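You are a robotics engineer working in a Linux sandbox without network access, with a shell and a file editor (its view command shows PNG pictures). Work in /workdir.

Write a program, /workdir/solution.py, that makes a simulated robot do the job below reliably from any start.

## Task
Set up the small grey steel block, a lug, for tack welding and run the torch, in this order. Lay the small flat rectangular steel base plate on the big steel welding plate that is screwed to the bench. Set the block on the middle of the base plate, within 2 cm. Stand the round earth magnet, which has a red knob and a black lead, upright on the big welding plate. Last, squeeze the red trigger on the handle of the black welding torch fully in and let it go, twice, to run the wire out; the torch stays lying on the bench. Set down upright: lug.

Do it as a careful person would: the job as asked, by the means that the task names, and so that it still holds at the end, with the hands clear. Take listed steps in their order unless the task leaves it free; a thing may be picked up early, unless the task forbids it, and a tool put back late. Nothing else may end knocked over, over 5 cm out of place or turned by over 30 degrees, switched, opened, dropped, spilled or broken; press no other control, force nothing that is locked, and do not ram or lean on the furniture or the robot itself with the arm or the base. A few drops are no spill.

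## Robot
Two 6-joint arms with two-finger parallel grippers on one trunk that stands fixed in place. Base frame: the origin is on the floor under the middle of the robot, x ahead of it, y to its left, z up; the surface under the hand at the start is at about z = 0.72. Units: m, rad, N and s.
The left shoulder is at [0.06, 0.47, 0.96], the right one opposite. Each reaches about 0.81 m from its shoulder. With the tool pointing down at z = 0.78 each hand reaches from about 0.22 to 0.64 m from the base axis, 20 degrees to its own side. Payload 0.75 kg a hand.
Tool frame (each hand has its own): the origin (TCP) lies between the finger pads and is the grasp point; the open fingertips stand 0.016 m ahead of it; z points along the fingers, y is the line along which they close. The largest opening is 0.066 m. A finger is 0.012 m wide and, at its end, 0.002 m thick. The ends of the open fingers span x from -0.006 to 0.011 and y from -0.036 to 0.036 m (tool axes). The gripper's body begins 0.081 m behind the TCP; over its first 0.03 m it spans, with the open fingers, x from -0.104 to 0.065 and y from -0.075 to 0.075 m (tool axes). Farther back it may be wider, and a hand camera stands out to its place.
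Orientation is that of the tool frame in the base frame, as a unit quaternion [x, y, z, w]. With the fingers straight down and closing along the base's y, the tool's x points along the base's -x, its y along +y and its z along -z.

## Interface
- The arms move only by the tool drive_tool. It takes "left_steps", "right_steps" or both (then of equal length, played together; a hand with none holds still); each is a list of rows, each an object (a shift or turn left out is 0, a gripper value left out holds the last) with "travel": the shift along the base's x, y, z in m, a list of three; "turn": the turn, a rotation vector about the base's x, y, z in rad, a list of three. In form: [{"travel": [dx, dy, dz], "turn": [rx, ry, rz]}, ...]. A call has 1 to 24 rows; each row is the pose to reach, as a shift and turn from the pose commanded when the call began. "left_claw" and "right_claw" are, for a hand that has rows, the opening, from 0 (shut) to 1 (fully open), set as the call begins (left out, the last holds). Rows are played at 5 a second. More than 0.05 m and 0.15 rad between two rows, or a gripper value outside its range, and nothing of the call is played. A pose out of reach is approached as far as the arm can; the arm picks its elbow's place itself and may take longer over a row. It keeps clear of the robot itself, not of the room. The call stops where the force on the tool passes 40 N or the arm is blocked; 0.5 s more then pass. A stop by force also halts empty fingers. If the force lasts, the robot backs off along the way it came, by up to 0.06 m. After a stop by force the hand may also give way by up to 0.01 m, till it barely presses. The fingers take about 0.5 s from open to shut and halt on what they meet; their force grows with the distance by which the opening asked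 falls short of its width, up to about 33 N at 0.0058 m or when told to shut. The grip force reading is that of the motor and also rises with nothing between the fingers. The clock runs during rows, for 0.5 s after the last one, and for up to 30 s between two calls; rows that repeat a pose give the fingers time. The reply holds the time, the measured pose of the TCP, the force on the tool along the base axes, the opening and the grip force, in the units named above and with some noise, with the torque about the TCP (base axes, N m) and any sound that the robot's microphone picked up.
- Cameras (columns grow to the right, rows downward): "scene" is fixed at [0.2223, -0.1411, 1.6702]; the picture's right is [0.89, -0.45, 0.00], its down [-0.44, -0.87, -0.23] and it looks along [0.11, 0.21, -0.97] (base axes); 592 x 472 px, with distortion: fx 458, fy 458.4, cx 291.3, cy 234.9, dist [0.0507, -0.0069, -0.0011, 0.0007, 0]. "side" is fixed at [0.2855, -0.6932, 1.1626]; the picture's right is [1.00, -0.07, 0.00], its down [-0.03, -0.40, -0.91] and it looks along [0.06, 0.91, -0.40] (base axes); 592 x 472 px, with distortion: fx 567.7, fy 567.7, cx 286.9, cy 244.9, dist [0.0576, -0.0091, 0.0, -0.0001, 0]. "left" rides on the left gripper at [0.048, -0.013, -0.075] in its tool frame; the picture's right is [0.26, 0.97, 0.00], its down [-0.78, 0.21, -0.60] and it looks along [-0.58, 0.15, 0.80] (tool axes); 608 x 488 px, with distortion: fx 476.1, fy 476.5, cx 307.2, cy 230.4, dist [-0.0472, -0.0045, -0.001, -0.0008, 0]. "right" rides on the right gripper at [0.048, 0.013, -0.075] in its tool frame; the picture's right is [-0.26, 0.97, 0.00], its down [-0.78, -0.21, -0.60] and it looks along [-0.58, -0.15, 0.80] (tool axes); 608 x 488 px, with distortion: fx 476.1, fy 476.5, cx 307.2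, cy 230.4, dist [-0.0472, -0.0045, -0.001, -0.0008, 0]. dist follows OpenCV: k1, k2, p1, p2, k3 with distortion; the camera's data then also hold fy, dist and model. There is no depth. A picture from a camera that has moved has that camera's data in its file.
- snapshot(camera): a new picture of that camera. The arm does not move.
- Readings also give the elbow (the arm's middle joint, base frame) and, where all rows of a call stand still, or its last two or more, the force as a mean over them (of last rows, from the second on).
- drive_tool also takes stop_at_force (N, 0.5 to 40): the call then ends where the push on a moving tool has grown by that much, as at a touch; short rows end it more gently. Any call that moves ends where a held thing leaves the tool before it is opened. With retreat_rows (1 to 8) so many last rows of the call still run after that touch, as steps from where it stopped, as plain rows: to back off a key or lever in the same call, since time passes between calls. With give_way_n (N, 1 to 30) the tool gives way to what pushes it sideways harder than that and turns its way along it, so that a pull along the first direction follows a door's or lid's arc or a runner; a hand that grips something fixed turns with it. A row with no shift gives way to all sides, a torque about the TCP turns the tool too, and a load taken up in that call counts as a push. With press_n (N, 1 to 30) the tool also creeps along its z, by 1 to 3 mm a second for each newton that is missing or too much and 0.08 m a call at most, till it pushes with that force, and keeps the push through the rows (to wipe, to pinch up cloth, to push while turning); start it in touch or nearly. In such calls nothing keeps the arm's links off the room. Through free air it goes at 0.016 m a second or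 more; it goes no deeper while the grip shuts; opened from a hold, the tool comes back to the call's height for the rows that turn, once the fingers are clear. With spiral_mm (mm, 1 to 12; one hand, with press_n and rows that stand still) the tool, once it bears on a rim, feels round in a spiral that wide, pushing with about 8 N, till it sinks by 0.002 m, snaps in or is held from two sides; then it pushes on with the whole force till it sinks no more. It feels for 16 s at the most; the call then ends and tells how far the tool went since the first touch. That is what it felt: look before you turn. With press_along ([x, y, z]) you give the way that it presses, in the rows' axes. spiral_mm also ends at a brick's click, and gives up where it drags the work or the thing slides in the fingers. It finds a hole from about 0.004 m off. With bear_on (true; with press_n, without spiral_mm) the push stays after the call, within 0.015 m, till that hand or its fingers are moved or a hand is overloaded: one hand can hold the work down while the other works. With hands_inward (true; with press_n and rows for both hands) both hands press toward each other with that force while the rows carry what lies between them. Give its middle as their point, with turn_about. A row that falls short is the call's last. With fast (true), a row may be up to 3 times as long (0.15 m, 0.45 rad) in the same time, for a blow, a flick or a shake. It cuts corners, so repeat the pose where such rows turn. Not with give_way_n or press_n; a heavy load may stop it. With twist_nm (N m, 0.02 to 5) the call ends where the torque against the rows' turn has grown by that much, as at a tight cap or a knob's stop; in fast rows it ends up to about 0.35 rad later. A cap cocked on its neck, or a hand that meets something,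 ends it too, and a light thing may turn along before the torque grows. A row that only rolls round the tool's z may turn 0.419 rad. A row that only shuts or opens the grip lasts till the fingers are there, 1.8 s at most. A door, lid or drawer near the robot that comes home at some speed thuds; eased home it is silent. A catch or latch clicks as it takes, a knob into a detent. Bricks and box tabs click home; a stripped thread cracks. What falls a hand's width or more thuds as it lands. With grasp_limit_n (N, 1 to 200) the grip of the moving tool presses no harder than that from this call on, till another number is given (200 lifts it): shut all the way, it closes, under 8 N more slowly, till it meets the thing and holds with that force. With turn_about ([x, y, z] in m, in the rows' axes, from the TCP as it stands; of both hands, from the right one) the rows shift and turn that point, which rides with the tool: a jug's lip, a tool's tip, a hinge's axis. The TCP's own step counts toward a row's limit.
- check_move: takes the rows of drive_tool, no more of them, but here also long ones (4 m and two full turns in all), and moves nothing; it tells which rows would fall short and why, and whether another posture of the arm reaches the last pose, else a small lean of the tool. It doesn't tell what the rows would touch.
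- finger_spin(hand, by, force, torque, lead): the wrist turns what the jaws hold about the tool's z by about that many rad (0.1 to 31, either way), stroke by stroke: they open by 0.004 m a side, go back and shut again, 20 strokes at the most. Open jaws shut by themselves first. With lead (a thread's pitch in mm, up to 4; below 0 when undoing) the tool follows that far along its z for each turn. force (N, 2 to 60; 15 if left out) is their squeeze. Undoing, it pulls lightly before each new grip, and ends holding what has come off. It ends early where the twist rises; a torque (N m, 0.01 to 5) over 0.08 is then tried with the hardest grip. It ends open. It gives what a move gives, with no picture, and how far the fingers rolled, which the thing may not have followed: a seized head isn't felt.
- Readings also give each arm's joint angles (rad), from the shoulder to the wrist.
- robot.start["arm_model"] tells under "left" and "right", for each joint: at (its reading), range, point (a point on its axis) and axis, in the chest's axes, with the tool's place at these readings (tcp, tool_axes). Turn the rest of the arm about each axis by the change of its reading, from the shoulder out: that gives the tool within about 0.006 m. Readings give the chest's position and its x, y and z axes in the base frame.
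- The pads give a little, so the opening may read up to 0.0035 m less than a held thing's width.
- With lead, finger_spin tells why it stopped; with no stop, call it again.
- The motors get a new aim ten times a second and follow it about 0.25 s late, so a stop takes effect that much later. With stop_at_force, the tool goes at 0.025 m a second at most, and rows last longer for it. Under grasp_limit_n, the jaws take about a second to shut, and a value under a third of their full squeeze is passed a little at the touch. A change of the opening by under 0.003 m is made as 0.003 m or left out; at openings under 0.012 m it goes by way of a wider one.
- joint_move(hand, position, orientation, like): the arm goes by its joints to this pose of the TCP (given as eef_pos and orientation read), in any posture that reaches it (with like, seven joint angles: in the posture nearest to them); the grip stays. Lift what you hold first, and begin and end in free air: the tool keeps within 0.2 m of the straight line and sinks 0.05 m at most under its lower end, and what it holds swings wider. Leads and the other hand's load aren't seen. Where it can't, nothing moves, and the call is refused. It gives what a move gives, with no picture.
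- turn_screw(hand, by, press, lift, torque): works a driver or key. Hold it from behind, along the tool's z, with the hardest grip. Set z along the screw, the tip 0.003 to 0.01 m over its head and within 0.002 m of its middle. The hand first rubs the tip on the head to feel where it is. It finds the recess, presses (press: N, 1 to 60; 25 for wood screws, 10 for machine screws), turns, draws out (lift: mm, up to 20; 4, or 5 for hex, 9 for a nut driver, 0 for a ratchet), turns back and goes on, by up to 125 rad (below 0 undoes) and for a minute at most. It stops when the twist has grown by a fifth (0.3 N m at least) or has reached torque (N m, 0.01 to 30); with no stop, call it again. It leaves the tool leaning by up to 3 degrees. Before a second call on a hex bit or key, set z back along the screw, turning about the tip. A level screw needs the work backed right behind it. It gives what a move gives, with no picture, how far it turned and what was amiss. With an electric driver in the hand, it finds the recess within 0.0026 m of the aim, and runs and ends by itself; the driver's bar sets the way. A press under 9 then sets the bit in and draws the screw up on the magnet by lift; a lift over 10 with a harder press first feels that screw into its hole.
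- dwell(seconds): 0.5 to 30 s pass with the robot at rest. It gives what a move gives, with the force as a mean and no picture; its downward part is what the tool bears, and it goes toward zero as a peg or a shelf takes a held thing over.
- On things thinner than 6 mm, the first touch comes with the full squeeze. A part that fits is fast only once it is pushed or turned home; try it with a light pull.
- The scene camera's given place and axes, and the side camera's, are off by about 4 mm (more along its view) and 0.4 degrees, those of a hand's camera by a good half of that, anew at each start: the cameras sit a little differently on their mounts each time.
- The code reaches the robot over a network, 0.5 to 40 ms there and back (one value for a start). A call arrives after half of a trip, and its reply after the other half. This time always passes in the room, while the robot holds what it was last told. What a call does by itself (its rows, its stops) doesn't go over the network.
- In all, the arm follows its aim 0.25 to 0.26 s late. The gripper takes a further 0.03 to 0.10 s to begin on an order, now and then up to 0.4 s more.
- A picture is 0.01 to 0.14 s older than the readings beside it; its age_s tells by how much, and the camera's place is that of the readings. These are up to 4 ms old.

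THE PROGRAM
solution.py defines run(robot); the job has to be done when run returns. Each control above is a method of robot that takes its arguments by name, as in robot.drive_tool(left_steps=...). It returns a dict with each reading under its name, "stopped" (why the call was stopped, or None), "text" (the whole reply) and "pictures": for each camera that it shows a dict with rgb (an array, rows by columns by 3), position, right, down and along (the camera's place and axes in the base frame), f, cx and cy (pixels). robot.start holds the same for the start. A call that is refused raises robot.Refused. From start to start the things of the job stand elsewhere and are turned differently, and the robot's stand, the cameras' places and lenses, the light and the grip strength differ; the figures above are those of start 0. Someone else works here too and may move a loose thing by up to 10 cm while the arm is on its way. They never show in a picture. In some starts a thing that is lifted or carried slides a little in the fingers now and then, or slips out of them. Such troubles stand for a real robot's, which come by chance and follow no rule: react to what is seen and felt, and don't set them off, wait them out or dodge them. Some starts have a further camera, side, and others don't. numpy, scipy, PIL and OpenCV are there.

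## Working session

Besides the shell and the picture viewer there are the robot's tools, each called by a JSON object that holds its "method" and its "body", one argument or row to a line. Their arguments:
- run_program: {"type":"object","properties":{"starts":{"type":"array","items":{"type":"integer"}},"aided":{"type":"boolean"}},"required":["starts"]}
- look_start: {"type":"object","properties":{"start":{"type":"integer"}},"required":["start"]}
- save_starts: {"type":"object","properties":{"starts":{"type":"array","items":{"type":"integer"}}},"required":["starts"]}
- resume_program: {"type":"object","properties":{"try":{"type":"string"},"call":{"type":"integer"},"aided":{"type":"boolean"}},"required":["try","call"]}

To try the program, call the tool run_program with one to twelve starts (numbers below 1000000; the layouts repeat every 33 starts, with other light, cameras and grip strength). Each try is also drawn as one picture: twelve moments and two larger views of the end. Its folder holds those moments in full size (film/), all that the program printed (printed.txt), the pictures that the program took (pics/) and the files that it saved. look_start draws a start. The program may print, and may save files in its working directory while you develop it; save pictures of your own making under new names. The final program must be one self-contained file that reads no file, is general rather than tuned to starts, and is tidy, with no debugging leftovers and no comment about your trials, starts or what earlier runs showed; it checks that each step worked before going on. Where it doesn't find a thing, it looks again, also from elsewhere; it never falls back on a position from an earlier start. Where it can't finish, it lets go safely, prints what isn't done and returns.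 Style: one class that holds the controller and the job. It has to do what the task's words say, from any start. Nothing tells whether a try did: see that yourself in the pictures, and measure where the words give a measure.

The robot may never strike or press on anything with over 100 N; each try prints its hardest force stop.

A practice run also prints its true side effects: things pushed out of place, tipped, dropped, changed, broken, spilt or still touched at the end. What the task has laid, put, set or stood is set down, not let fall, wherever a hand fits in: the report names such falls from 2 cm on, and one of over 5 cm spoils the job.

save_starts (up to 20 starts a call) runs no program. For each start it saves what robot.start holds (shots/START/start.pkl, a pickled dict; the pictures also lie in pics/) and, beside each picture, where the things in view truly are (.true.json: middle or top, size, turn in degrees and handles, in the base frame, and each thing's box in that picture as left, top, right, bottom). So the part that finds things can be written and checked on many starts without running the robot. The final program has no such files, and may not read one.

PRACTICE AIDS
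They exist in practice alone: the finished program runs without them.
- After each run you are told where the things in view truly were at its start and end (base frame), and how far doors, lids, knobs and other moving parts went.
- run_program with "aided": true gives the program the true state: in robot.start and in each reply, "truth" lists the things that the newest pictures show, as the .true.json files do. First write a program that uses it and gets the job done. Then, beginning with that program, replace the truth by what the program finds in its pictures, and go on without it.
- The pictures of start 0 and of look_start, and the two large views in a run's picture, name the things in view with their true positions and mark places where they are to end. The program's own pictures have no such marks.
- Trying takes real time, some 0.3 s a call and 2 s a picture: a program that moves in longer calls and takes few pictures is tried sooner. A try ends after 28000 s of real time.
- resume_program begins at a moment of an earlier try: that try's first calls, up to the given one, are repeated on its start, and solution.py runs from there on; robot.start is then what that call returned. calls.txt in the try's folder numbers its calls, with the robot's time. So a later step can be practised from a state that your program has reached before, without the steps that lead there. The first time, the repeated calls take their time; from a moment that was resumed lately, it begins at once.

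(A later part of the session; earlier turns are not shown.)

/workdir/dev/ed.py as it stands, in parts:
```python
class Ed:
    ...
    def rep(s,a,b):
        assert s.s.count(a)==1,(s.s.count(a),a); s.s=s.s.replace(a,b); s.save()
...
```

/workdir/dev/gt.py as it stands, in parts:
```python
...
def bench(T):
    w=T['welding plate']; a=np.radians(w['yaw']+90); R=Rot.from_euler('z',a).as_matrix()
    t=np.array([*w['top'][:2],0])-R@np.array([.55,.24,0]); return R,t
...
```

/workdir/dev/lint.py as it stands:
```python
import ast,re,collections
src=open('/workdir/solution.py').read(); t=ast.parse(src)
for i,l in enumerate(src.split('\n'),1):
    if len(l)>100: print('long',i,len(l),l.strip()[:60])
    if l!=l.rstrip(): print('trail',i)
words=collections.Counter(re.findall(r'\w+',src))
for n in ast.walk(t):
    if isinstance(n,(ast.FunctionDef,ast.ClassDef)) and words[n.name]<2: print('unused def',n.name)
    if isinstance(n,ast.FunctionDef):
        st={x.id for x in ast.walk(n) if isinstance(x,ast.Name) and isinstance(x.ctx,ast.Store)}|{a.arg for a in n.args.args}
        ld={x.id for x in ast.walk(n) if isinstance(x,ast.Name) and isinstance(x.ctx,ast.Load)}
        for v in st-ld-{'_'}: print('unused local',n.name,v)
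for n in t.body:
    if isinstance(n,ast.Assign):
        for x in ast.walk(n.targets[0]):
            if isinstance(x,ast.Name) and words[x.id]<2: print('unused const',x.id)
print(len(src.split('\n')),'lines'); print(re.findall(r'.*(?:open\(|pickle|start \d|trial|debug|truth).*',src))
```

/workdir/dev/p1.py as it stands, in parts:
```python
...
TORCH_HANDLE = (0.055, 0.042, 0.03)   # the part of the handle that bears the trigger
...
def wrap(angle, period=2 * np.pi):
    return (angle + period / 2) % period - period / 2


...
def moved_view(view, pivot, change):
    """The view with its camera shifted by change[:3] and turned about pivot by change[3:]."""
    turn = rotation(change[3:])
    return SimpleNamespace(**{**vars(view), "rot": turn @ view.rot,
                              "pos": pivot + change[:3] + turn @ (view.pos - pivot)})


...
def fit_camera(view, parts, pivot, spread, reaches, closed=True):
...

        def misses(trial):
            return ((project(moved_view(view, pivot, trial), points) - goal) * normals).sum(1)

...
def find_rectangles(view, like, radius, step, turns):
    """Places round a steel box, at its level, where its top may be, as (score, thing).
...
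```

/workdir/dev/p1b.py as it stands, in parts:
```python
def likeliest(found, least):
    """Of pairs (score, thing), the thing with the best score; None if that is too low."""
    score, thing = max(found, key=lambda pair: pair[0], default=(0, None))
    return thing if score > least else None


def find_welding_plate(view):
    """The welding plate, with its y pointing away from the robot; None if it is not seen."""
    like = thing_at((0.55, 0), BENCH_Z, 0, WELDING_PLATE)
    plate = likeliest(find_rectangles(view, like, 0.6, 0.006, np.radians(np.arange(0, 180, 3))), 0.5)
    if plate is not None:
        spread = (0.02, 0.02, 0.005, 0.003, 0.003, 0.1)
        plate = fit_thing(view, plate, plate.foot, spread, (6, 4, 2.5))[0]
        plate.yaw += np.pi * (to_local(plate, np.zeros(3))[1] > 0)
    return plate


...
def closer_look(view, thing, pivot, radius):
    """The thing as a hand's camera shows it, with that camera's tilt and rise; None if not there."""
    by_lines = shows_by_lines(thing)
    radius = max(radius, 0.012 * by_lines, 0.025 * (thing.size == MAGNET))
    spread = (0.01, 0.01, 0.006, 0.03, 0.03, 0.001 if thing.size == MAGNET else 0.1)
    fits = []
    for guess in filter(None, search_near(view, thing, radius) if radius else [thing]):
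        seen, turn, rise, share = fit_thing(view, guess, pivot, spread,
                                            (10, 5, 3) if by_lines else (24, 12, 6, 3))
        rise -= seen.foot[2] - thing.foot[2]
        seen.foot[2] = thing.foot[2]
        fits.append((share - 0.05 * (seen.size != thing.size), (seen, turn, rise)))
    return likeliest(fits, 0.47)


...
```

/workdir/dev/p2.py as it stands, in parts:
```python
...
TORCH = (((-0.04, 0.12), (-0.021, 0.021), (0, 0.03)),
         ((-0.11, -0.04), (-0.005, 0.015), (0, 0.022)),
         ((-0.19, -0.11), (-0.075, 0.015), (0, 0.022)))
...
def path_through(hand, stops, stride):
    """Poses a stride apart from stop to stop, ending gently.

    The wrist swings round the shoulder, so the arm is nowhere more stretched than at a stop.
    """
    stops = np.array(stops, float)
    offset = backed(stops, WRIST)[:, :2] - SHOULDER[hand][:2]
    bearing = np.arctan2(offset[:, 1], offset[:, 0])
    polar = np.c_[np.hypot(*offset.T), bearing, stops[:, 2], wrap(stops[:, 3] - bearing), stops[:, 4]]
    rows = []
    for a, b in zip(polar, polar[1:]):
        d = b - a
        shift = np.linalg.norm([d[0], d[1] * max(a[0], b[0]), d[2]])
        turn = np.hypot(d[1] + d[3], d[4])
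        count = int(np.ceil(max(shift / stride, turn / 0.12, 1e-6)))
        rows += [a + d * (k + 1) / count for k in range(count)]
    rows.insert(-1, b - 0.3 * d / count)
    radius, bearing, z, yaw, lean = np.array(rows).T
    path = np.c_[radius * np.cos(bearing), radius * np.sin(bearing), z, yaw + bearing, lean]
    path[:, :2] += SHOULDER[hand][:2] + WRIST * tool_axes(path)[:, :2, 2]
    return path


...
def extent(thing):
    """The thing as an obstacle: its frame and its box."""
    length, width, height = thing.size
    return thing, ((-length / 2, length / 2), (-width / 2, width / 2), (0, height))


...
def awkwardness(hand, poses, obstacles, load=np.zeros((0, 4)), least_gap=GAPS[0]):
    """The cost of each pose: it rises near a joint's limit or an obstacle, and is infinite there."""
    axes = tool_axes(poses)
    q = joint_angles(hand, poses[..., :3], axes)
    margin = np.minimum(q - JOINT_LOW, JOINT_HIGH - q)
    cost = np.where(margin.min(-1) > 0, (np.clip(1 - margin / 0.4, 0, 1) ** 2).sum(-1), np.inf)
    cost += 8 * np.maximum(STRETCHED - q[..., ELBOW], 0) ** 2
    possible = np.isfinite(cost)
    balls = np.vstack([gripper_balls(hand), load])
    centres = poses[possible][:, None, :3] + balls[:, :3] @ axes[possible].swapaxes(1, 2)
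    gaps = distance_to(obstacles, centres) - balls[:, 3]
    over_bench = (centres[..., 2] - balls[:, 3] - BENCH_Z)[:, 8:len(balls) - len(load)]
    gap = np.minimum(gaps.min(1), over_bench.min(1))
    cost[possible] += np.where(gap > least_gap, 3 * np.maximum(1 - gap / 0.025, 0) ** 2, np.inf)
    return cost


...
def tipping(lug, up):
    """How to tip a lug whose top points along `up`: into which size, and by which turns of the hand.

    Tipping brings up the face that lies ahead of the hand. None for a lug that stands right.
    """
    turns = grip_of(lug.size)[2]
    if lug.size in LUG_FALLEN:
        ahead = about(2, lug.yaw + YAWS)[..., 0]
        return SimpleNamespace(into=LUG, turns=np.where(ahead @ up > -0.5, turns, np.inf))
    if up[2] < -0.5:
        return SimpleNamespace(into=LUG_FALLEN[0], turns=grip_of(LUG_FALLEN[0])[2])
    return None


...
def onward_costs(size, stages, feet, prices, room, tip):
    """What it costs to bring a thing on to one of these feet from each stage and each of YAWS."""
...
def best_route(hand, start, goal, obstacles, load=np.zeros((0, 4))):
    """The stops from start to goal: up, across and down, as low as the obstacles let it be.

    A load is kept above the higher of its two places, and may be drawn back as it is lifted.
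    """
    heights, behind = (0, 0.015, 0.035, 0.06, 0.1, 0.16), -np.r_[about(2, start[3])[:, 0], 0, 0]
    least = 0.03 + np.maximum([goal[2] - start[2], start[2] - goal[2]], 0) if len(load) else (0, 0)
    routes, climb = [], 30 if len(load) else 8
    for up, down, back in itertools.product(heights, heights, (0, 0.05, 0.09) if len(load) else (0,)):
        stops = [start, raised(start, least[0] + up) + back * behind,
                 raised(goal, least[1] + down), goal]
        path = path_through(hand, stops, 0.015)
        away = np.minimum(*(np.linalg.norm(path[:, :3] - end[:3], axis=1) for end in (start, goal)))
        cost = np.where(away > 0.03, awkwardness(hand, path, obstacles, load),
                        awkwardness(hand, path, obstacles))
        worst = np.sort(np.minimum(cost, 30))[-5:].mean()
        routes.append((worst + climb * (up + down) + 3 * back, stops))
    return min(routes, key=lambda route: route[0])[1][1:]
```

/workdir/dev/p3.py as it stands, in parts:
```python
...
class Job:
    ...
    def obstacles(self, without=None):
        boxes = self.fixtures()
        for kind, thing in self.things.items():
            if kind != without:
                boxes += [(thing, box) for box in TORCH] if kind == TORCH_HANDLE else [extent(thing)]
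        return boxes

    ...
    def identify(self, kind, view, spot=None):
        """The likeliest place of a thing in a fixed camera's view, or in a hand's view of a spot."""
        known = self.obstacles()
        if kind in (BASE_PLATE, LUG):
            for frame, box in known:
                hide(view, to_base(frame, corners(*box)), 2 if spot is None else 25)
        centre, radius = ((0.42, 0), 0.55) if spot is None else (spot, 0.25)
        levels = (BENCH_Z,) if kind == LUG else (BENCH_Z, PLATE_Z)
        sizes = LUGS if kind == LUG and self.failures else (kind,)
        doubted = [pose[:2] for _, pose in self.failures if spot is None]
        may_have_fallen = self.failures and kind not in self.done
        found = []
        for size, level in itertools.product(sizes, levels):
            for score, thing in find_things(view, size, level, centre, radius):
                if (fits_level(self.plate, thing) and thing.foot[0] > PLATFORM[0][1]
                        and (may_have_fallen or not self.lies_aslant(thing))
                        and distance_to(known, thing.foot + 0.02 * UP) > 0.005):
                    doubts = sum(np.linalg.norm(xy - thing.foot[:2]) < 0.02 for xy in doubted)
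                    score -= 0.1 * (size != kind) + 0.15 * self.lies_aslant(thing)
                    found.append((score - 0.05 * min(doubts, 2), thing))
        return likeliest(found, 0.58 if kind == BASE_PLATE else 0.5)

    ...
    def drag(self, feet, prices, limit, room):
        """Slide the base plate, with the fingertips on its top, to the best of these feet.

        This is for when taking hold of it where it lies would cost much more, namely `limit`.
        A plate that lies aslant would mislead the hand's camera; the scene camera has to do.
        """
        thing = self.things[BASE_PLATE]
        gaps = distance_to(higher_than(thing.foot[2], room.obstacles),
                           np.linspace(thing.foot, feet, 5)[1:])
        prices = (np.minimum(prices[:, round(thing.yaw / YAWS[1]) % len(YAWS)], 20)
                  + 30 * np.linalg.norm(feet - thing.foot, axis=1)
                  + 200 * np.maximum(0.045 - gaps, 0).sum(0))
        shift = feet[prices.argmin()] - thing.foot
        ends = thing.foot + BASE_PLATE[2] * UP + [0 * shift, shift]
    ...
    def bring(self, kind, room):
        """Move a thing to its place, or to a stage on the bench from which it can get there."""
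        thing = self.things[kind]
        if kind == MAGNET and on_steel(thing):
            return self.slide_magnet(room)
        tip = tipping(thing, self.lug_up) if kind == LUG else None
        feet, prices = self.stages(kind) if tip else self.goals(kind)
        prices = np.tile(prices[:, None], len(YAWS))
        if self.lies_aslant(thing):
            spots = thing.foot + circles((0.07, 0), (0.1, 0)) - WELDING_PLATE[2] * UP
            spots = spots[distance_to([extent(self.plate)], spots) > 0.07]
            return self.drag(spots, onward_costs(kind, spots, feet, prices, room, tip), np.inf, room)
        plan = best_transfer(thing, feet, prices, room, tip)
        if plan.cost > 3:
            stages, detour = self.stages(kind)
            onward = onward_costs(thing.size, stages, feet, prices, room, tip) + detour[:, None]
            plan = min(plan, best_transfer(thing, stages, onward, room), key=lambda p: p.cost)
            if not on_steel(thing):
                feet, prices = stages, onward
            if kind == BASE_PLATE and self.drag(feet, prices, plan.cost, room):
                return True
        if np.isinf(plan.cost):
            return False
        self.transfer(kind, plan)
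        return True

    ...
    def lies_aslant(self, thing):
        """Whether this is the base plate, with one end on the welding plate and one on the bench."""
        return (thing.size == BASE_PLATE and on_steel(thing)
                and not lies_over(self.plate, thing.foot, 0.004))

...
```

```bash
cd /workdir/dev; cat > e57.py <<'E'
from ed import Ed
e=Ed('p1.py')
e.rep("def misses(trial):","def misses(guess):"); e.rep("moved_view(view, pivot, trial)","moved_view(view, pivot, guess)")
def either(a,b):
    for f in ('p1.py','p1b.py','p2.py','p3.py'):
        if a in open(f).read(): Ed(f).rep(a,b); return
    raise SystemExit('missing '+a)
either('''    plate = likeliest(find_rectangles(view, like, 0.6, 0.006, np.radians(np.arange(0, 180, 3))), 0.5)
''','''    turns = np.radians(np.arange(0, 180, 3))
    plate = likeliest(find_rectangles(view, like, 0.6, 0.006, turns), 0.5)
''')
either("The thing as a hand's camera shows it, with that camera's tilt and rise; None if not there.","The thing as a hand's camera shows it, with the camera's tilt and rise; None if absent.")
either('''    polar = np.c_[np.hypot(*offset.T), bearing, stops[:, 2], wrap(stops[:, 3] - bearing), stops[:, 4]]
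''','''    z, yaw, lean = stops[:, 2:].T
    polar = np.c_[np.hypot(*offset.T), bearing, z, wrap(yaw - bearing), lean]
''')
either("The cost of each pose: it rises near a joint's limit or an obstacle, and is infinite there.","The cost of each pose: it rises near a joint's limit or an obstacle, to infinity.")
either("How to tip a lug whose top points along `up`: into which size, and by which turns of the hand.","How to tip a lug whose top points along `up`: into which size, by which turns of the hand.")
either('''    for up, down, back in itertools.product(heights, heights, (0, 0.05, 0.09) if len(load) else (0,)):
''','''    backs = (0, 0.05, 0.09) if len(load) else (0,)
    for up, down, back in itertools.product(heights, heights, backs):
''')
either('''            if kind != without:
                boxes += [(thing, box) for box in TORCH] if kind == TORCH_HANDLE else [extent(thing)]
''','''            shape = TORCH if kind == TORCH_HANDLE else [extent(thing)[1]]
            boxes += [(thing, box) for box in shape if kind != without]
''')
either("The likeliest place of a thing in a fixed camera's view, or in a hand's view of a spot.","A thing's likeliest place in a fixed camera's view, or in a hand's view of a spot.")
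either('''            return self.drag(spots, onward_costs(kind, spots, feet, prices, room, tip), np.inf, room)
''','''            onward = onward_costs(kind, spots, feet, prices, room, tip)
            return self.drag(spots, onward, np.inf, room)
''')
either("Whether this is the base plate, with one end on the welding plate and one on the bench.","Whether this is the base plate, half on the welding plate and half on the bench.")
either('''        This is for when taking hold of it where it lies would cost much more, namely `limit`.
        A plate that lies aslant would mislead the hand's camera; the scene camera has to do.
''','''        This is for when taking hold of it where it lies would cost much more, namely `limit`.
        A plate that lies aslant would mislead the hand's camera, so the scene camera has to do.
''')
E
python e57.py; cat p1.py p1b.py p2.py p3.py > ../solution.py; python lint.py; python -c "exec(open('../solution.py').read())"; timeout 300 python t44.py 50 14 3; md5sum ../solution.py
```

```text
unused def __init__
1546 lines
[]
14 | r 15.0 L50 e0.79,1.08 *11 [0.4  0.07] | l 0.2 L10 e1.24,1.21
 3 | l 2.7 L50 e1.03,1.50
ddf2ac2f5abcf5aa21fe0415c42f148e  ../solution.py
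```

{"method": "run_program", "body": {
  "starts": [200,201,202,203,204,205,206,207,208,209,210]
}}

```text
start 200: the program ran to its end; ended at 805 s after 230 calls; force stops 0; side effects: none; picture: runs/040_start200/film.png
truly, at the start (base frame, m): steel base plate middle [0.274, 0.011, 0.724], turned 63.0 degrees; welding plate top [0.65, 0.24, 0.732], turned -90.0 degrees; steel lug middle [0.475, 0.136, 0.735], turned -140.0 degrees; steel base plate top top [0.274, 0.011, 0.728], turned 63.0 degrees; earth magnet middle [0.639, -0.097, 0.743], turned -10.0 degrees; torch trigger middle [0.544, -0.206, 0.735], slid to -0.0 (shut 0.0, open 0.005); welding torch middle [0.535, -0.186, 0.735], turned -90.0 degrees; bench grinder start button middle [0.672, -0.249, 0.765], slid to -0.0 (shut 0.0, open 0.005); earth lead middle [0.648, -0.276, 0.731]; bench grinder stop button middle [0.672, -0.293, 0.765], slid to -0.0 (shut 0.0, open 0.005); drive wheel middle [0.75, -0.165, 0.85], turned to 0.0 degrees (shut 0.0, open 360.0)
truly, at the end (base frame, m): steel base plate middle [0.589, 0.342, 0.736], turned 136.0 degrees; welding plate top [0.65, 0.24, 0.732], turned -90.0 degrees; steel lug middle [0.596, 0.333, 0.755], turned -164.0 degrees; steel base plate top top [0.589, 0.342, 0.74], turned 136.0 degrees; earth magnet middle [0.567, 0.173, 0.755], turned 8.0 degrees; torch trigger middle [0.531, -0.207, 0.735], slid to -0.0 (shut 0.0, open 0.005)
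truly, parts that move: torch trigger slides from 0 (shut) to 5 (open) mm: -0 at the start, -0 to 5.1 on the way, -0 at the end; bench grinder start button slides from 0 (shut) to 5 (open) mm: -0 at the start, -0 to -0 on the way, -0 at the end; bench grinder stop button slides from 0 (shut) to 5 (open) mm: -0 at the start, -0 to -0 on the way, -0 at the end; drive wheel turns from 0 (shut) to 360 (open) degrees: 0 at the start, 0 to 0 on the way, 0 at the end; welder power switch turns from 0 (shut) to 90 (open) degrees: 90 at the start, 90 to 90 on the way, 90 at the end; current dial turns from -60 (shut) to 60 (open) degrees: 0 at the start, 0 to 0 on the way, 0 at the end; trigger mode switch turns from 0 (shut) to 90 (open) degrees: 0 at the start, 0 to 0 on the way, 0 at the end
The job is done.

start 201: the program ran to its end; ended at 414 s after 153 calls; force stops 0; side effects: none; picture: runs/040_start201/film.png
truly, at the start (base frame, m): steel base plate middle [0.248, -0.032, 0.724], turned -63.0 degrees; welding plate top [0.55, 0.29, 0.732], turned -90.0 degrees; steel lug middle [0.389, 0.283, 0.735], turned 132.0 degrees; steel base plate top top [0.248, -0.032, 0.728], turned -63.0 degrees; earth magnet middle [0.567, 0.048, 0.743], turned -34.0 degrees; torch trigger middle [0.444, -0.157, 0.735], slid to -0.0 (shut 0.0, open 0.005); welding torch middle [0.435, -0.136, 0.735], turned -90.0 degrees; bench grinder start button middle [0.572, -0.199, 0.765], slid to -0.0 (shut 0.0, open 0.005); drive wheel middle [0.65, -0.115, 0.85], turned to 0.0 degrees (shut 0.0, open 360.0); bench grinder stop button middle [0.572, -0.243, 0.765], slid to -0.0 (shut 0.0, open 0.005); earth lead middle [0.568, -0.302, 0.727]; pliers middle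 [0.552, 0.527, 0.728], turned 5.0 degrees; quench pot middle [0.785, -0.025, 0.773], turned -90.0 degrees
truly, at the end (base frame, m): steel base plate middle [0.498, 0.357, 0.736], turned -49.0 degrees; welding plate top [0.55, 0.29, 0.732], turned -90.0 degrees; steel lug middle [0.498, 0.362, 0.755], turned 131.0 degrees; steel base plate top top [0.498, 0.357, 0.74], turned -49.0 degrees; earth magnet middle [0.5, 0.154, 0.755], turned -53.0 degrees; torch trigger middle [0.441, -0.156, 0.735], slid to -0.0 (shut 0.0, open 0.005)
truly, parts that move: torch trigger slides from 0 (shut) to 5 (open) mm: -0 at the start, -0 to 5 on the way, -0 at the end; bench grinder start button slides from 0 (shut) to 5 (open) mm: -0 at the start, -0 to -0 on the way, -0 at the end; drive wheel turns from 0 (shut) to 360 (open) degrees: 0 at the start, 0 to 0 on the way, 0 at the end; bench grinder stop button slides from 0 (shut) to 5 (open) mm: -0 at the start, -0 to -0 on the way, -0 at the end
Setback: the hand does not see the thing as it was.
The job is done.

start 202: the program ran to its end; ended at 552 s after 167 calls; force stops 1, the hardest at 40 N; side effects: none; picture: runs/040_start202/film.png
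truly, at the start (base frame, m): steel base plate middle [0.341, -0.061, 0.724], turned 73.0 degrees; welding plate top [0.6, 0.19, 0.732], turned -90.0 degrees; steel lug middle [0.229, 0.235, 0.735], turned -94.0 degrees; steel base plate top top [0.341, -0.061, 0.728], turned 73.0 degrees; earth magnet middle [0.591, -0.057, 0.743], turned 64.0 degrees; torch trigger middle [0.494, -0.257, 0.735], slid to -0.0 (shut 0.0, open 0.005); welding torch middle [0.485, -0.236, 0.735], turned -90.0 degrees; drive wheel middle [0.7, -0.215, 0.85], turned to 0.0 degrees (shut 0.0, open 360.0); bench grinder start button middle [0.622, -0.299, 0.765], slid to -0.0 (shut 0.0, open 0.005); pliers middle [0.602, 0.427, 0.728], turned 5.0 degrees; bench grinder stop button middle [0.622, -0.343, 0.765], slid to -0.0 (shut 0.0, open 0.005)
truly, at the end (base frame, m): steel base plate middle [0.551, 0.261, 0.736], turned 118.0 degrees; welding plate top [0.6, 0.19, 0.732], turned -90.0 degrees; steel lug middle [0.553, 0.263, 0.755], turned 18.0 degrees; steel base plate top top [0.551, 0.261, 0.74], turned 118.0 degrees; earth magnet middle [0.525, 0.045, 0.755], turned 74.0 degrees; torch trigger middle [0.49, -0.256, 0.735], slid to -0.0 (shut 0.0, open 0.005)
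truly, parts that move: torch trigger slides from 0 (shut) to 5 (open) mm: -0 at the start, -0 to 5.1 on the way, -0 at the end; drive wheel turns from 0 (shut) to 360 (open) degrees: 0 at the start, 0 to 0 on the way, 0 at the end; bench grinder start button slides from 0 (shut) to 5 (open) mm: -0 at the start, -0 to -0 on the way, -0 at the end; bench grinder stop button slides from 0 (shut) to 5 (open) mm: -0 at the start, -0 to -0 on the way, -0 at the end; bench scale tare button slides from 0 (shut) to 2 (open) mm: -0 at the start, -0 to -0 on the way, -0 at the end
The job is done.

start 203: the program ran to its end; ended at 360 s after 129 calls; force stops 1, the hardest at 40 N; side effects: none; picture: runs/040_start203/film.png
truly, at the start (base frame, m): steel base plate middle [0.308, 0.055, 0.724], turned 89.0 degrees; welding plate top [0.55, 0.29, 0.732], turned -90.0 degrees; steel lug middle [0.284, 0.389, 0.735], turned -39.0 degrees; steel base plate top top [0.308, 0.055, 0.728], turned 89.0 degrees; earth magnet middle [0.54, 0.036, 0.743], turned -4.0 degrees; torch trigger middle [0.444, -0.156, 0.735], slid to -0.0 (shut 0.0, open 0.005); welding torch middle [0.435, -0.136, 0.735], turned -90.0 degrees; pliers middle [0.552, 0.527, 0.728], turned 5.0 degrees; bench grinder start button middle [0.572, -0.199, 0.765], slid to -0.0 (shut 0.0, open 0.005); drive wheel middle [0.65, -0.115, 0.85], turned to 0.0 degrees (shut 0.0, open 360.0); bench grinder stop button middle [0.572, -0.243, 0.765], slid to -0.0 (shut 0.0, open 0.005); wire brush middle [0.535, 0.615, 0.74], turned 0.0 degrees
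truly, at the end (base frame, m): steel base plate middle [0.488, 0.355, 0.736], turned 84.0 degrees; welding plate top [0.55, 0.29, 0.732], turned -90.0 degrees; steel lug middle [0.481, 0.352, 0.755], turned -36.0 degrees; steel base plate top top [0.488, 0.355, 0.74], turned 84.0 degrees; earth magnet middle [0.537, 0.15, 0.755], turned -14.0 degrees; torch trigger middle [0.443, -0.156, 0.735], slid to -0.0 (shut 0.0, open 0.005)
truly, parts that move: torch trigger slides from 0 (shut) to 5 (open) mm: -0 at the start, -0 to 5 on the way, -0 at the end; bench grinder start button slides from 0 (shut) to 5 (open) mm: -0 at the start, -0 to -0 on the way, -0 at the end; drive wheel turns from 0 (shut) to 360 (open) degrees: 0 at the start, 0 to 0 on the way, 0 at the end; bench grinder stop button slides from 0 (shut) to 5 (open) mm: -0 at the start, -0 to -0 on the way, -0 at the end; bench scale tare button slides from 0 (shut) to 2 (open) mm: -0 at the start, -0 to -0 on the way, -0 at the end
Setback: the hand does not see the thing as it was.
The job is done.

start 204: the program ran to its end; ended at 323 s after 115 calls; force stops 0; side effects: none; picture: runs/040_start204/film.png
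truly, at the start (base frame, m): steel base plate middle [0.302, 0.034, 0.724], turned 116.0 degrees; welding plate top [0.55, 0.24, 0.732], turned -90.0 degrees; steel lug middle [0.289, 0.268, 0.735], turned 158.0 degrees; steel base plate top top [0.302, 0.034, 0.728], turned 116.0 degrees; earth magnet middle [0.578, -0.012, 0.743], turned -68.0 degrees; torch trigger middle [0.444, -0.207, 0.735], slid to -0.0 (shut 0.0, open 0.005); welding torch middle [0.435, -0.186, 0.735], turned -90.0 degrees; bench grinder start button middle [0.572, -0.249, 0.765], slid to -0.0 (shut 0.0, open 0.005); drive wheel middle [0.65, -0.165, 0.85], turned to 0.0 degrees (shut 0.0, open 360.0); pliers middle [0.552, 0.477, 0.728], turned 5.0 degrees; bench grinder stop button middle [0.572, -0.293, 0.765], slid to -0.0 (shut 0.0, open 0.005); earth lead middle [0.551, -0.362, 0.727]
truly, at the end (base frame, m): steel base plate middle [0.496, 0.309, 0.736], turned 113.0 degrees; welding plate top [0.55, 0.24, 0.732], turned -90.0 degrees; steel lug middle [0.494, 0.314, 0.755], turned 153.0 degrees; steel base plate top top [0.496, 0.309, 0.74], turned 113.0 degrees; earth magnet middle [0.458, 0.106, 0.755], turned -38.0 degrees; torch trigger middle [0.441, -0.206, 0.735], slid to -0.0 (shut 0.0, open 0.005)
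truly, parts that move: torch trigger slides from 0 (shut) to 5 (open) mm: -0 at the start, -0 to 5.1 on the way, -0 at the end; bench grinder start button slides from 0 (shut) to 5 (open) mm: -0 at the start, -0 to -0 on the way, -0 at the end; drive wheel turns from 0 (shut) to 360 (open) degrees: 0 at the start, 0 to 0 on the way, 0 at the end; bench grinder stop button slides from 0 (shut) to 5 (open) mm: -0 at the start, -0 to -0 on the way, -0 at the end; bench scale tare button slides from 0 (shut) to 2 (open) mm: -0 at the start, -0 to -0 on the way, -0 at the end; welder power switch turns from 0 (shut) to 90 (open) degrees: 90 at the start, 90 to 90 on the way, 90 at the end; current dial turns from -60 (shut) to 60 (open) degrees: 0 at the start, 0 to 0 on the way, 0 at the end; trigger mode switch turns from 0 (shut) to 90 (open) degrees: 0 at the start, 0 to 0 on the way, 0 at the end
The job is done.

start 205: the program ran to its end; ended at 376 s after 132 calls; force stops 1, the hardest at 40 N; side effects: none; picture: runs/040_start205/film.png
truly, at the start (base frame, m): steel base plate middle [0.261, 0.026, 0.724], turned -131.0 degrees; welding plate top [0.55, 0.19, 0.732], turned -90.0 degrees; steel lug middle [0.308, 0.247, 0.735], turned 87.0 degrees; steel base plate top top [0.261, 0.026, 0.728], turned -131.0 degrees; earth magnet middle [0.566, -0.137, 0.743], turned -33.0 degrees; torch trigger middle [0.444, -0.256, 0.735], slid to -0.0 (shut 0.0, open 0.005); welding torch middle [0.435, -0.236, 0.735], turned -90.0 degrees; earth lead middle [0.407, -0.317, 0.736]; drive wheel middle [0.65, -0.215, 0.85], turned to 0.0 degrees (shut 0.0, open 360.0); bench grinder start button middle [0.572, -0.299, 0.765], slid to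 -0.0 (shut 0.0, open 0.005); bench grinder stop button middle [0.572, -0.343, 0.765], slid to -0.0 (shut 0.0, open 0.005)
truly, at the end (base frame, m): steel base plate middle [0.492, 0.26, 0.736], turned -129.0 degrees; welding plate top [0.55, 0.19, 0.732], turned -90.0 degrees; steel lug middle [0.494, 0.258, 0.755], turned 101.0 degrees; steel base plate top top [0.492, 0.26, 0.74], turned -129.0 degrees; earth magnet middle [0.475, 0.054, 0.755], turned 4.0 degrees; torch trigger middle [0.444, -0.256, 0.735], slid to -0.0 (shut 0.0, open 0.005)
truly, parts that move: torch trigger slides from 0 (shut) to 5 (open) mm: -0 at the start, -0 to 5.1 on the way, -0 at the end; drive wheel turns from 0 (shut) to 360 (open) degrees: 0 at the start, 0 to 0 on the way, 0 at the end; bench grinder start button slides from 0 (shut) to 5 (open) mm: -0 at the start, -0 to -0 on the way, -0 at the end; bench grinder stop button slides from 0 (shut) to 5 (open) mm: -0 at the start, -0 to -0 on the way, -0 at the end; welder power switch turns from 0 (shut) to 90 (open) degrees: 90 at the start, 90 to 90 on the way, 90 at the end; current dial turns from -60 (shut) to 60 (open) degrees: 0 at the start, 0 to 0 on the way, 0 at the end; trigger mode switch turns from 0 (shut) to 90 (open) degrees: 0 at the start, 0 to 0 on the way, 0 at the end
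Setback: the hand does not see the thing as it was.
The job is done.

start 206: the program ran to its end; ended at 548 s after 185 calls; force stops 0; side effects: none; picture: runs/040_start206/film.png
truly, at the start (base frame, m): steel base plate middle [0.255, -0.128, 0.724], turned 137.0 degrees; welding plate top [0.55, 0.19, 0.732], turned -90.0 degrees; steel lug middle [0.294, 0.232, 0.735], turned 99.0 degrees; steel base plate top top [0.255, -0.128, 0.728], turned 137.0 degrees; earth magnet middle [0.575, -0.146, 0.743], turned -119.0 degrees; torch trigger middle [0.444, -0.256, 0.735], slid to -0.0 (shut 0.0, open 0.005); welding torch middle [0.435, -0.236, 0.735], turned -90.0 degrees; drive wheel middle [0.65, -0.215, 0.85], turned to 0.0 degrees (shut 0.0, open 360.0); bench grinder start button middle [0.572, -0.299, 0.765], slid to -0.0 (shut 0.0, open 0.005); bench grinder stop button middle [0.572, -0.343, 0.765], slid to -0.0 (shut 0.0, open 0.005); earth lead middle [0.51, -0.408, 0.743]
truly, at the end (base frame, m): steel base plate middle [0.493, 0.264, 0.736], turned 132.0 degrees; welding plate top [0.55, 0.19, 0.732], turned -90.0 degrees; steel lug middle [0.491, 0.265, 0.755], turned 103.0 degrees; steel base plate top top [0.493, 0.264, 0.74], turned 132.0 degrees; earth magnet middle [0.468, 0.057, 0.755], turned -70.0 degrees; torch trigger middle [0.441, -0.257, 0.735], slid to -0.0 (shut 0.0, open 0.005)
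truly, parts that move: torch trigger slides from 0 (shut) to 5 (open) mm: -0 at the start, -0 to 5.1 on the way, -0 at the end; drive wheel turns from 0 (shut) to 360 (open) degrees: 0 at the start, 0 to 0 on the way, 0 at the end; bench grinder start button slides from 0 (shut) to 5 (open) mm: -0 at the start, -0 to -0 on the way, -0 at the end; bench grinder stop button slides from 0 (shut) to 5 (open) mm: -0 at the start, -0 to -0 on the way, -0 at the end; welder power switch turns from 0 (shut) to 90 (open) degrees: 90 at the start, 90 to 90 on the way, 90 at the end; current dial turns from -60 (shut) to 60 (open) degrees: 0 at the start, 0 to 0 on the way, 0 at the end; trigger mode switch turns from 0 (shut) to 90 (open) degrees: 0 at the start, 0 to 0 on the way, 0 at the end
Setback: the hand does not see the thing as it was.
The job is done.

start 207: the program ran to its end; ended at 514 s after 152 calls; force stops 1, the hardest at 40 N; side effects: none; picture: runs/040_start207/film.png
truly, at the start (base frame, m): steel base plate middle [0.272, 0.014, 0.724], turned 13.0 degrees; welding plate top [0.6, 0.19, 0.732], turned -90.0 degrees; steel lug middle [0.335, 0.105, 0.735], turned -52.0 degrees; steel base plate top top [0.272, 0.014, 0.728], turned 13.0 degrees; earth magnet middle [0.585, -0.096, 0.743], turned 114.0 degrees; torch trigger middle [0.494, -0.257, 0.735], slid to -0.0 (shut 0.0, open 0.005); welding torch middle [0.485, -0.236, 0.735], turned -90.0 degrees; drive wheel middle [0.7, -0.215, 0.85], turned to 0.0 degrees (shut 0.0, open 360.0); bench grinder start button middle [0.622, -0.299, 0.765], slid to -0.0 (shut 0.0, open 0.005); pliers middle [0.602, 0.427, 0.728], turned 5.0 degrees; earth lead middle [0.582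, -0.346, 0.727]; bench grinder stop button middle [0.622, -0.343, 0.765], slid to -0.0 (shut 0.0, open 0.005)
truly, at the end (base frame, m): steel base plate middle [0.536, 0.297, 0.736], turned 17.0 degrees; welding plate top [0.6, 0.19, 0.732], turned -90.0 degrees; steel lug middle [0.533, 0.297, 0.755], turned -52.0 degrees; steel base plate top top [0.536, 0.297, 0.74], turned 17.0 degrees; earth magnet middle [0.494, 0.082, 0.755], turned 135.0 degrees; torch trigger middle [0.49, -0.257, 0.735], slid to -0.0 (shut 0.0, open 0.005)
truly, parts that move: torch trigger slides from 0 (shut) to 5 (open) mm: -0 at the start, -0 to 5.1 on the way, -0 at the end; drive wheel turns from 0 (shut) to 360 (open) degrees: 0 at the start, 0 to 0 on the way, 0 at the end; bench grinder start button slides from 0 (shut) to 5 (open) mm: -0 at the start, -0 to -0 on the way, -0 at the end; bench grinder stop button slides from 0 (shut) to 5 (open) mm: -0 at the start, -0 to -0 on the way, -0 at the end; bench scale tare button slides from 0 (shut) to 2 (open) mm: -0 at the start, -0 to -0 on the way, -0 at the end
Setback: the hand does not see the thing as it was.
The job is done.

start 208: the program ran to its end; ended at 439 s after 155 calls; force stops 1, the hardest at 40 N; side effects: none; picture: runs/040_start208/film.png
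truly, at the start (base frame, m): steel base plate middle [0.304, -0.05, 0.724], turned -40.0 degrees; welding plate top [0.55, 0.24, 0.732], turned -90.0 degrees; steel lug middle [0.345, 0.267, 0.735], turned -39.0 degrees; steel base plate top top [0.304, -0.05, 0.728], turned -40.0 degrees; earth magnet middle [0.562, -0.016, 0.743], turned -47.0 degrees; torch trigger middle [0.444, -0.206, 0.735], slid to -0.0 (shut 0.0, open 0.005); welding torch middle [0.435, -0.186, 0.735], turned -90.0 degrees; drive wheel middle [0.65, -0.165, 0.85], turned to 0.0 degrees (shut 0.0, open 360.0); bench grinder start button middle [0.572, -0.249, 0.765], slid to -0.0 (shut 0.0, open 0.005); bench grinder stop button middle [0.572, -0.293, 0.765], slid to -0.0 (shut 0.0, open 0.005); pliers middle [0.552, 0.477, 0.728], turned 5.0 degrees
truly, at the end (base frame, m): steel base plate middle [0.497, 0.308, 0.736], turned -71.0 degrees; welding plate top [0.55, 0.24, 0.732], turned -90.0 degrees; steel lug middle [0.498, 0.307, 0.755], turned -32.0 degrees; steel base plate top top [0.497, 0.308, 0.74], turned -71.0 degrees; earth magnet middle [0.475, 0.105, 0.755], turned -26.0 degrees; torch trigger middle [0.44, -0.206, 0.735], slid to -0.0 (shut 0.0, open 0.005)
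truly, parts that move: torch trigger slides from 0 (shut) to 5 (open) mm: -0 at the start, -0 to 5.1 on the way, -0 at the end; drive wheel turns from 0 (shut) to 360 (open) degrees: 0 at the start, 0 to 0 on the way, 0 at the end; bench grinder start button slides from 0 (shut) to 5 (open) mm: -0 at the start, -0 to -0 on the way, -0 at the end; bench grinder stop button slides from 0 (shut) to 5 (open) mm: -0 at the start, -0 to -0 on the way, -0 at the end; welder power switch turns from 0 (shut) to 90 (open) degrees: 90 at the start, 90 to 90 on the way, 90 at the end; current dial turns from -60 (shut) to 60 (open) degrees: 0 at the start, 0 to 0 on the way, 0 at the end; trigger mode switch turns from 0 (shut) to 90 (open) degrees: 0 at the start, 0 to 0 on the way, 0 at the end
Setback: the hand does not see the thing as it was.
The job is done.

start 209: the program ran to its end; ended at 556 s after 171 calls; force stops 1, the hardest at 40 N; side effects: none; picture: runs/040_start209/film.png
truly, at the start (base frame, m): steel base plate middle [0.227, -0.076, 0.724], turned -101.0 degrees; welding plate top [0.6, 0.19, 0.732], turned -90.0 degrees; steel lug middle [0.357, 0.133, 0.735], turned -167.0 degrees; steel base plate top top [0.227, -0.076, 0.728], turned -101.0 degrees; earth magnet middle [0.585, -0.049, 0.743], turned 135.0 degrees; torch trigger middle [0.494, -0.257, 0.735], slid to -0.0 (shut 0.0, open 0.005); welding torch middle [0.485, -0.236, 0.735], turned -90.0 degrees; pliers middle [0.602, 0.427, 0.728], turned 5.0 degrees; drive wheel middle [0.7, -0.215, 0.85], turned to 0.0 degrees (shut 0.0, open 360.0); bench grinder start button middle [0.622, -0.299, 0.765], slid to -0.0 (shut 0.0, open 0.005)
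truly, at the end (base frame, m): steel base plate middle [0.535, 0.269, 0.736], turned -78.0 degrees; welding plate top [0.6, 0.19, 0.732], turned -90.0 degrees; steel lug middle [0.535, 0.263, 0.755], turned -158.0 degrees; steel base plate top top [0.535, 0.269, 0.74], turned -78.0 degrees; earth magnet middle [0.511, 0.05, 0.755], turned 160.0 degrees; torch trigger middle [0.491, -0.256, 0.735], slid to -0.0 (shut 0.0, open 0.005)
truly, parts that move: torch trigger slides from 0 (shut) to 5 (open) mm: -0 at the start, -0 to 5 on the way, -0 at the end; drive wheel turns from 0 (shut) to 360 (open) degrees: 0 at the start, 0 to 0 on the way, 0 at the end; bench grinder start button slides from 0 (shut) to 5 (open) mm: -0 at the start, -0 to -0 on the way, -0 at the end; bench scale tare button slides from 0 (shut) to 2 (open) mm: -0 at the start, -0 to -0 on the way, -0 at the end; bench grinder stop button slides from 0 (shut) to 5 (open) mm: -0 at the start, -0 to -0 on the way, -0 at the end
Setback: the hand does not see the thing as it was.
The job is done.

start 210: the program ran to its end; ended at 466 s after 151 calls; force stops 1, the hardest at 40 N; side effects: none; picture: runs/040_start210/film.png
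truly, at the start (base frame, m): steel base plate middle [0.417, -0.311, 0.724], turned 9.0 degrees; welding plate top [0.7, -0.361, 0.732], turned -135.0 degrees; steel lug middle [0.417, -0.1, 0.735], turned 157.0 degrees; steel base plate top top [0.417, -0.311, 0.728], turned 9.0 degrees; earth magnet middle [0.483, -0.552, 0.743], turned 61.0 degrees; torch trigger middle [0.309, -0.601, 0.735], slid to -0.0 (shut 0.0, open 0.005); welding torch middle [0.318, -0.581, 0.735], turned -135.0 degrees; earth lead middle [0.326, -0.675, 0.753]; bench grinder start button middle [0.37, -0.722, 0.765], slid to -0.0 (shut 0.0, open 0.005); drive wheel middle [0.484, -0.718, 0.85], turned to 0.0 degrees (shut 0.0, open 360.0); bench grinder stop button middle [0.339, -0.753, 0.765], slid to -0.0 (shut 0.0, open 0.005)
truly, at the end (base frame, m): steel base plate middle [0.627, -0.357, 0.736], turned -140.0 degrees; welding plate top [0.7, -0.361, 0.732], turned -135.0 degrees; steel lug middle [0.626, -0.352, 0.755], turned 170.0 degrees; steel base plate top top [0.627, -0.357, 0.74], turned -140.0 degrees; earth magnet middle [0.646, -0.502, 0.755], turned 101.0 degrees; torch trigger middle [0.305, -0.596, 0.735], slid to -0.0 (shut 0.0, open 0.005)
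truly, parts that move: torch trigger slides from 0 (shut) to 5 (open) mm: -0 at the start, -0 to 5 on the way, -0 at the end; bench grinder start button slides from 0 (shut) to 5 (open) mm: -0 at the start, -0 to -0 on the way, -0 at the end; drive wheel turns from 0 (shut) to 360 (open) degrees: 0 at the start, 0 to 0 on the way, 0 at the end; bench grinder stop button slides from 0 (shut) to 5 (open) mm: -0 at the start, -0 to -0 on the way, -0 at the end; welder power switch turns from 0 (shut) to 90 (open) degrees: 90 at the start, 90 to 90 on the way, 90 at the end; current dial turns from -60 (shut) to 60 (open) degrees: 0 at the start, 0 to 0 on the way, 0 at the end; trigger mode switch turns from 0 (shut) to 90 (open) degrees: 0 at the start, 0 to 0 on the way, 0 at the end
The job is done.
```

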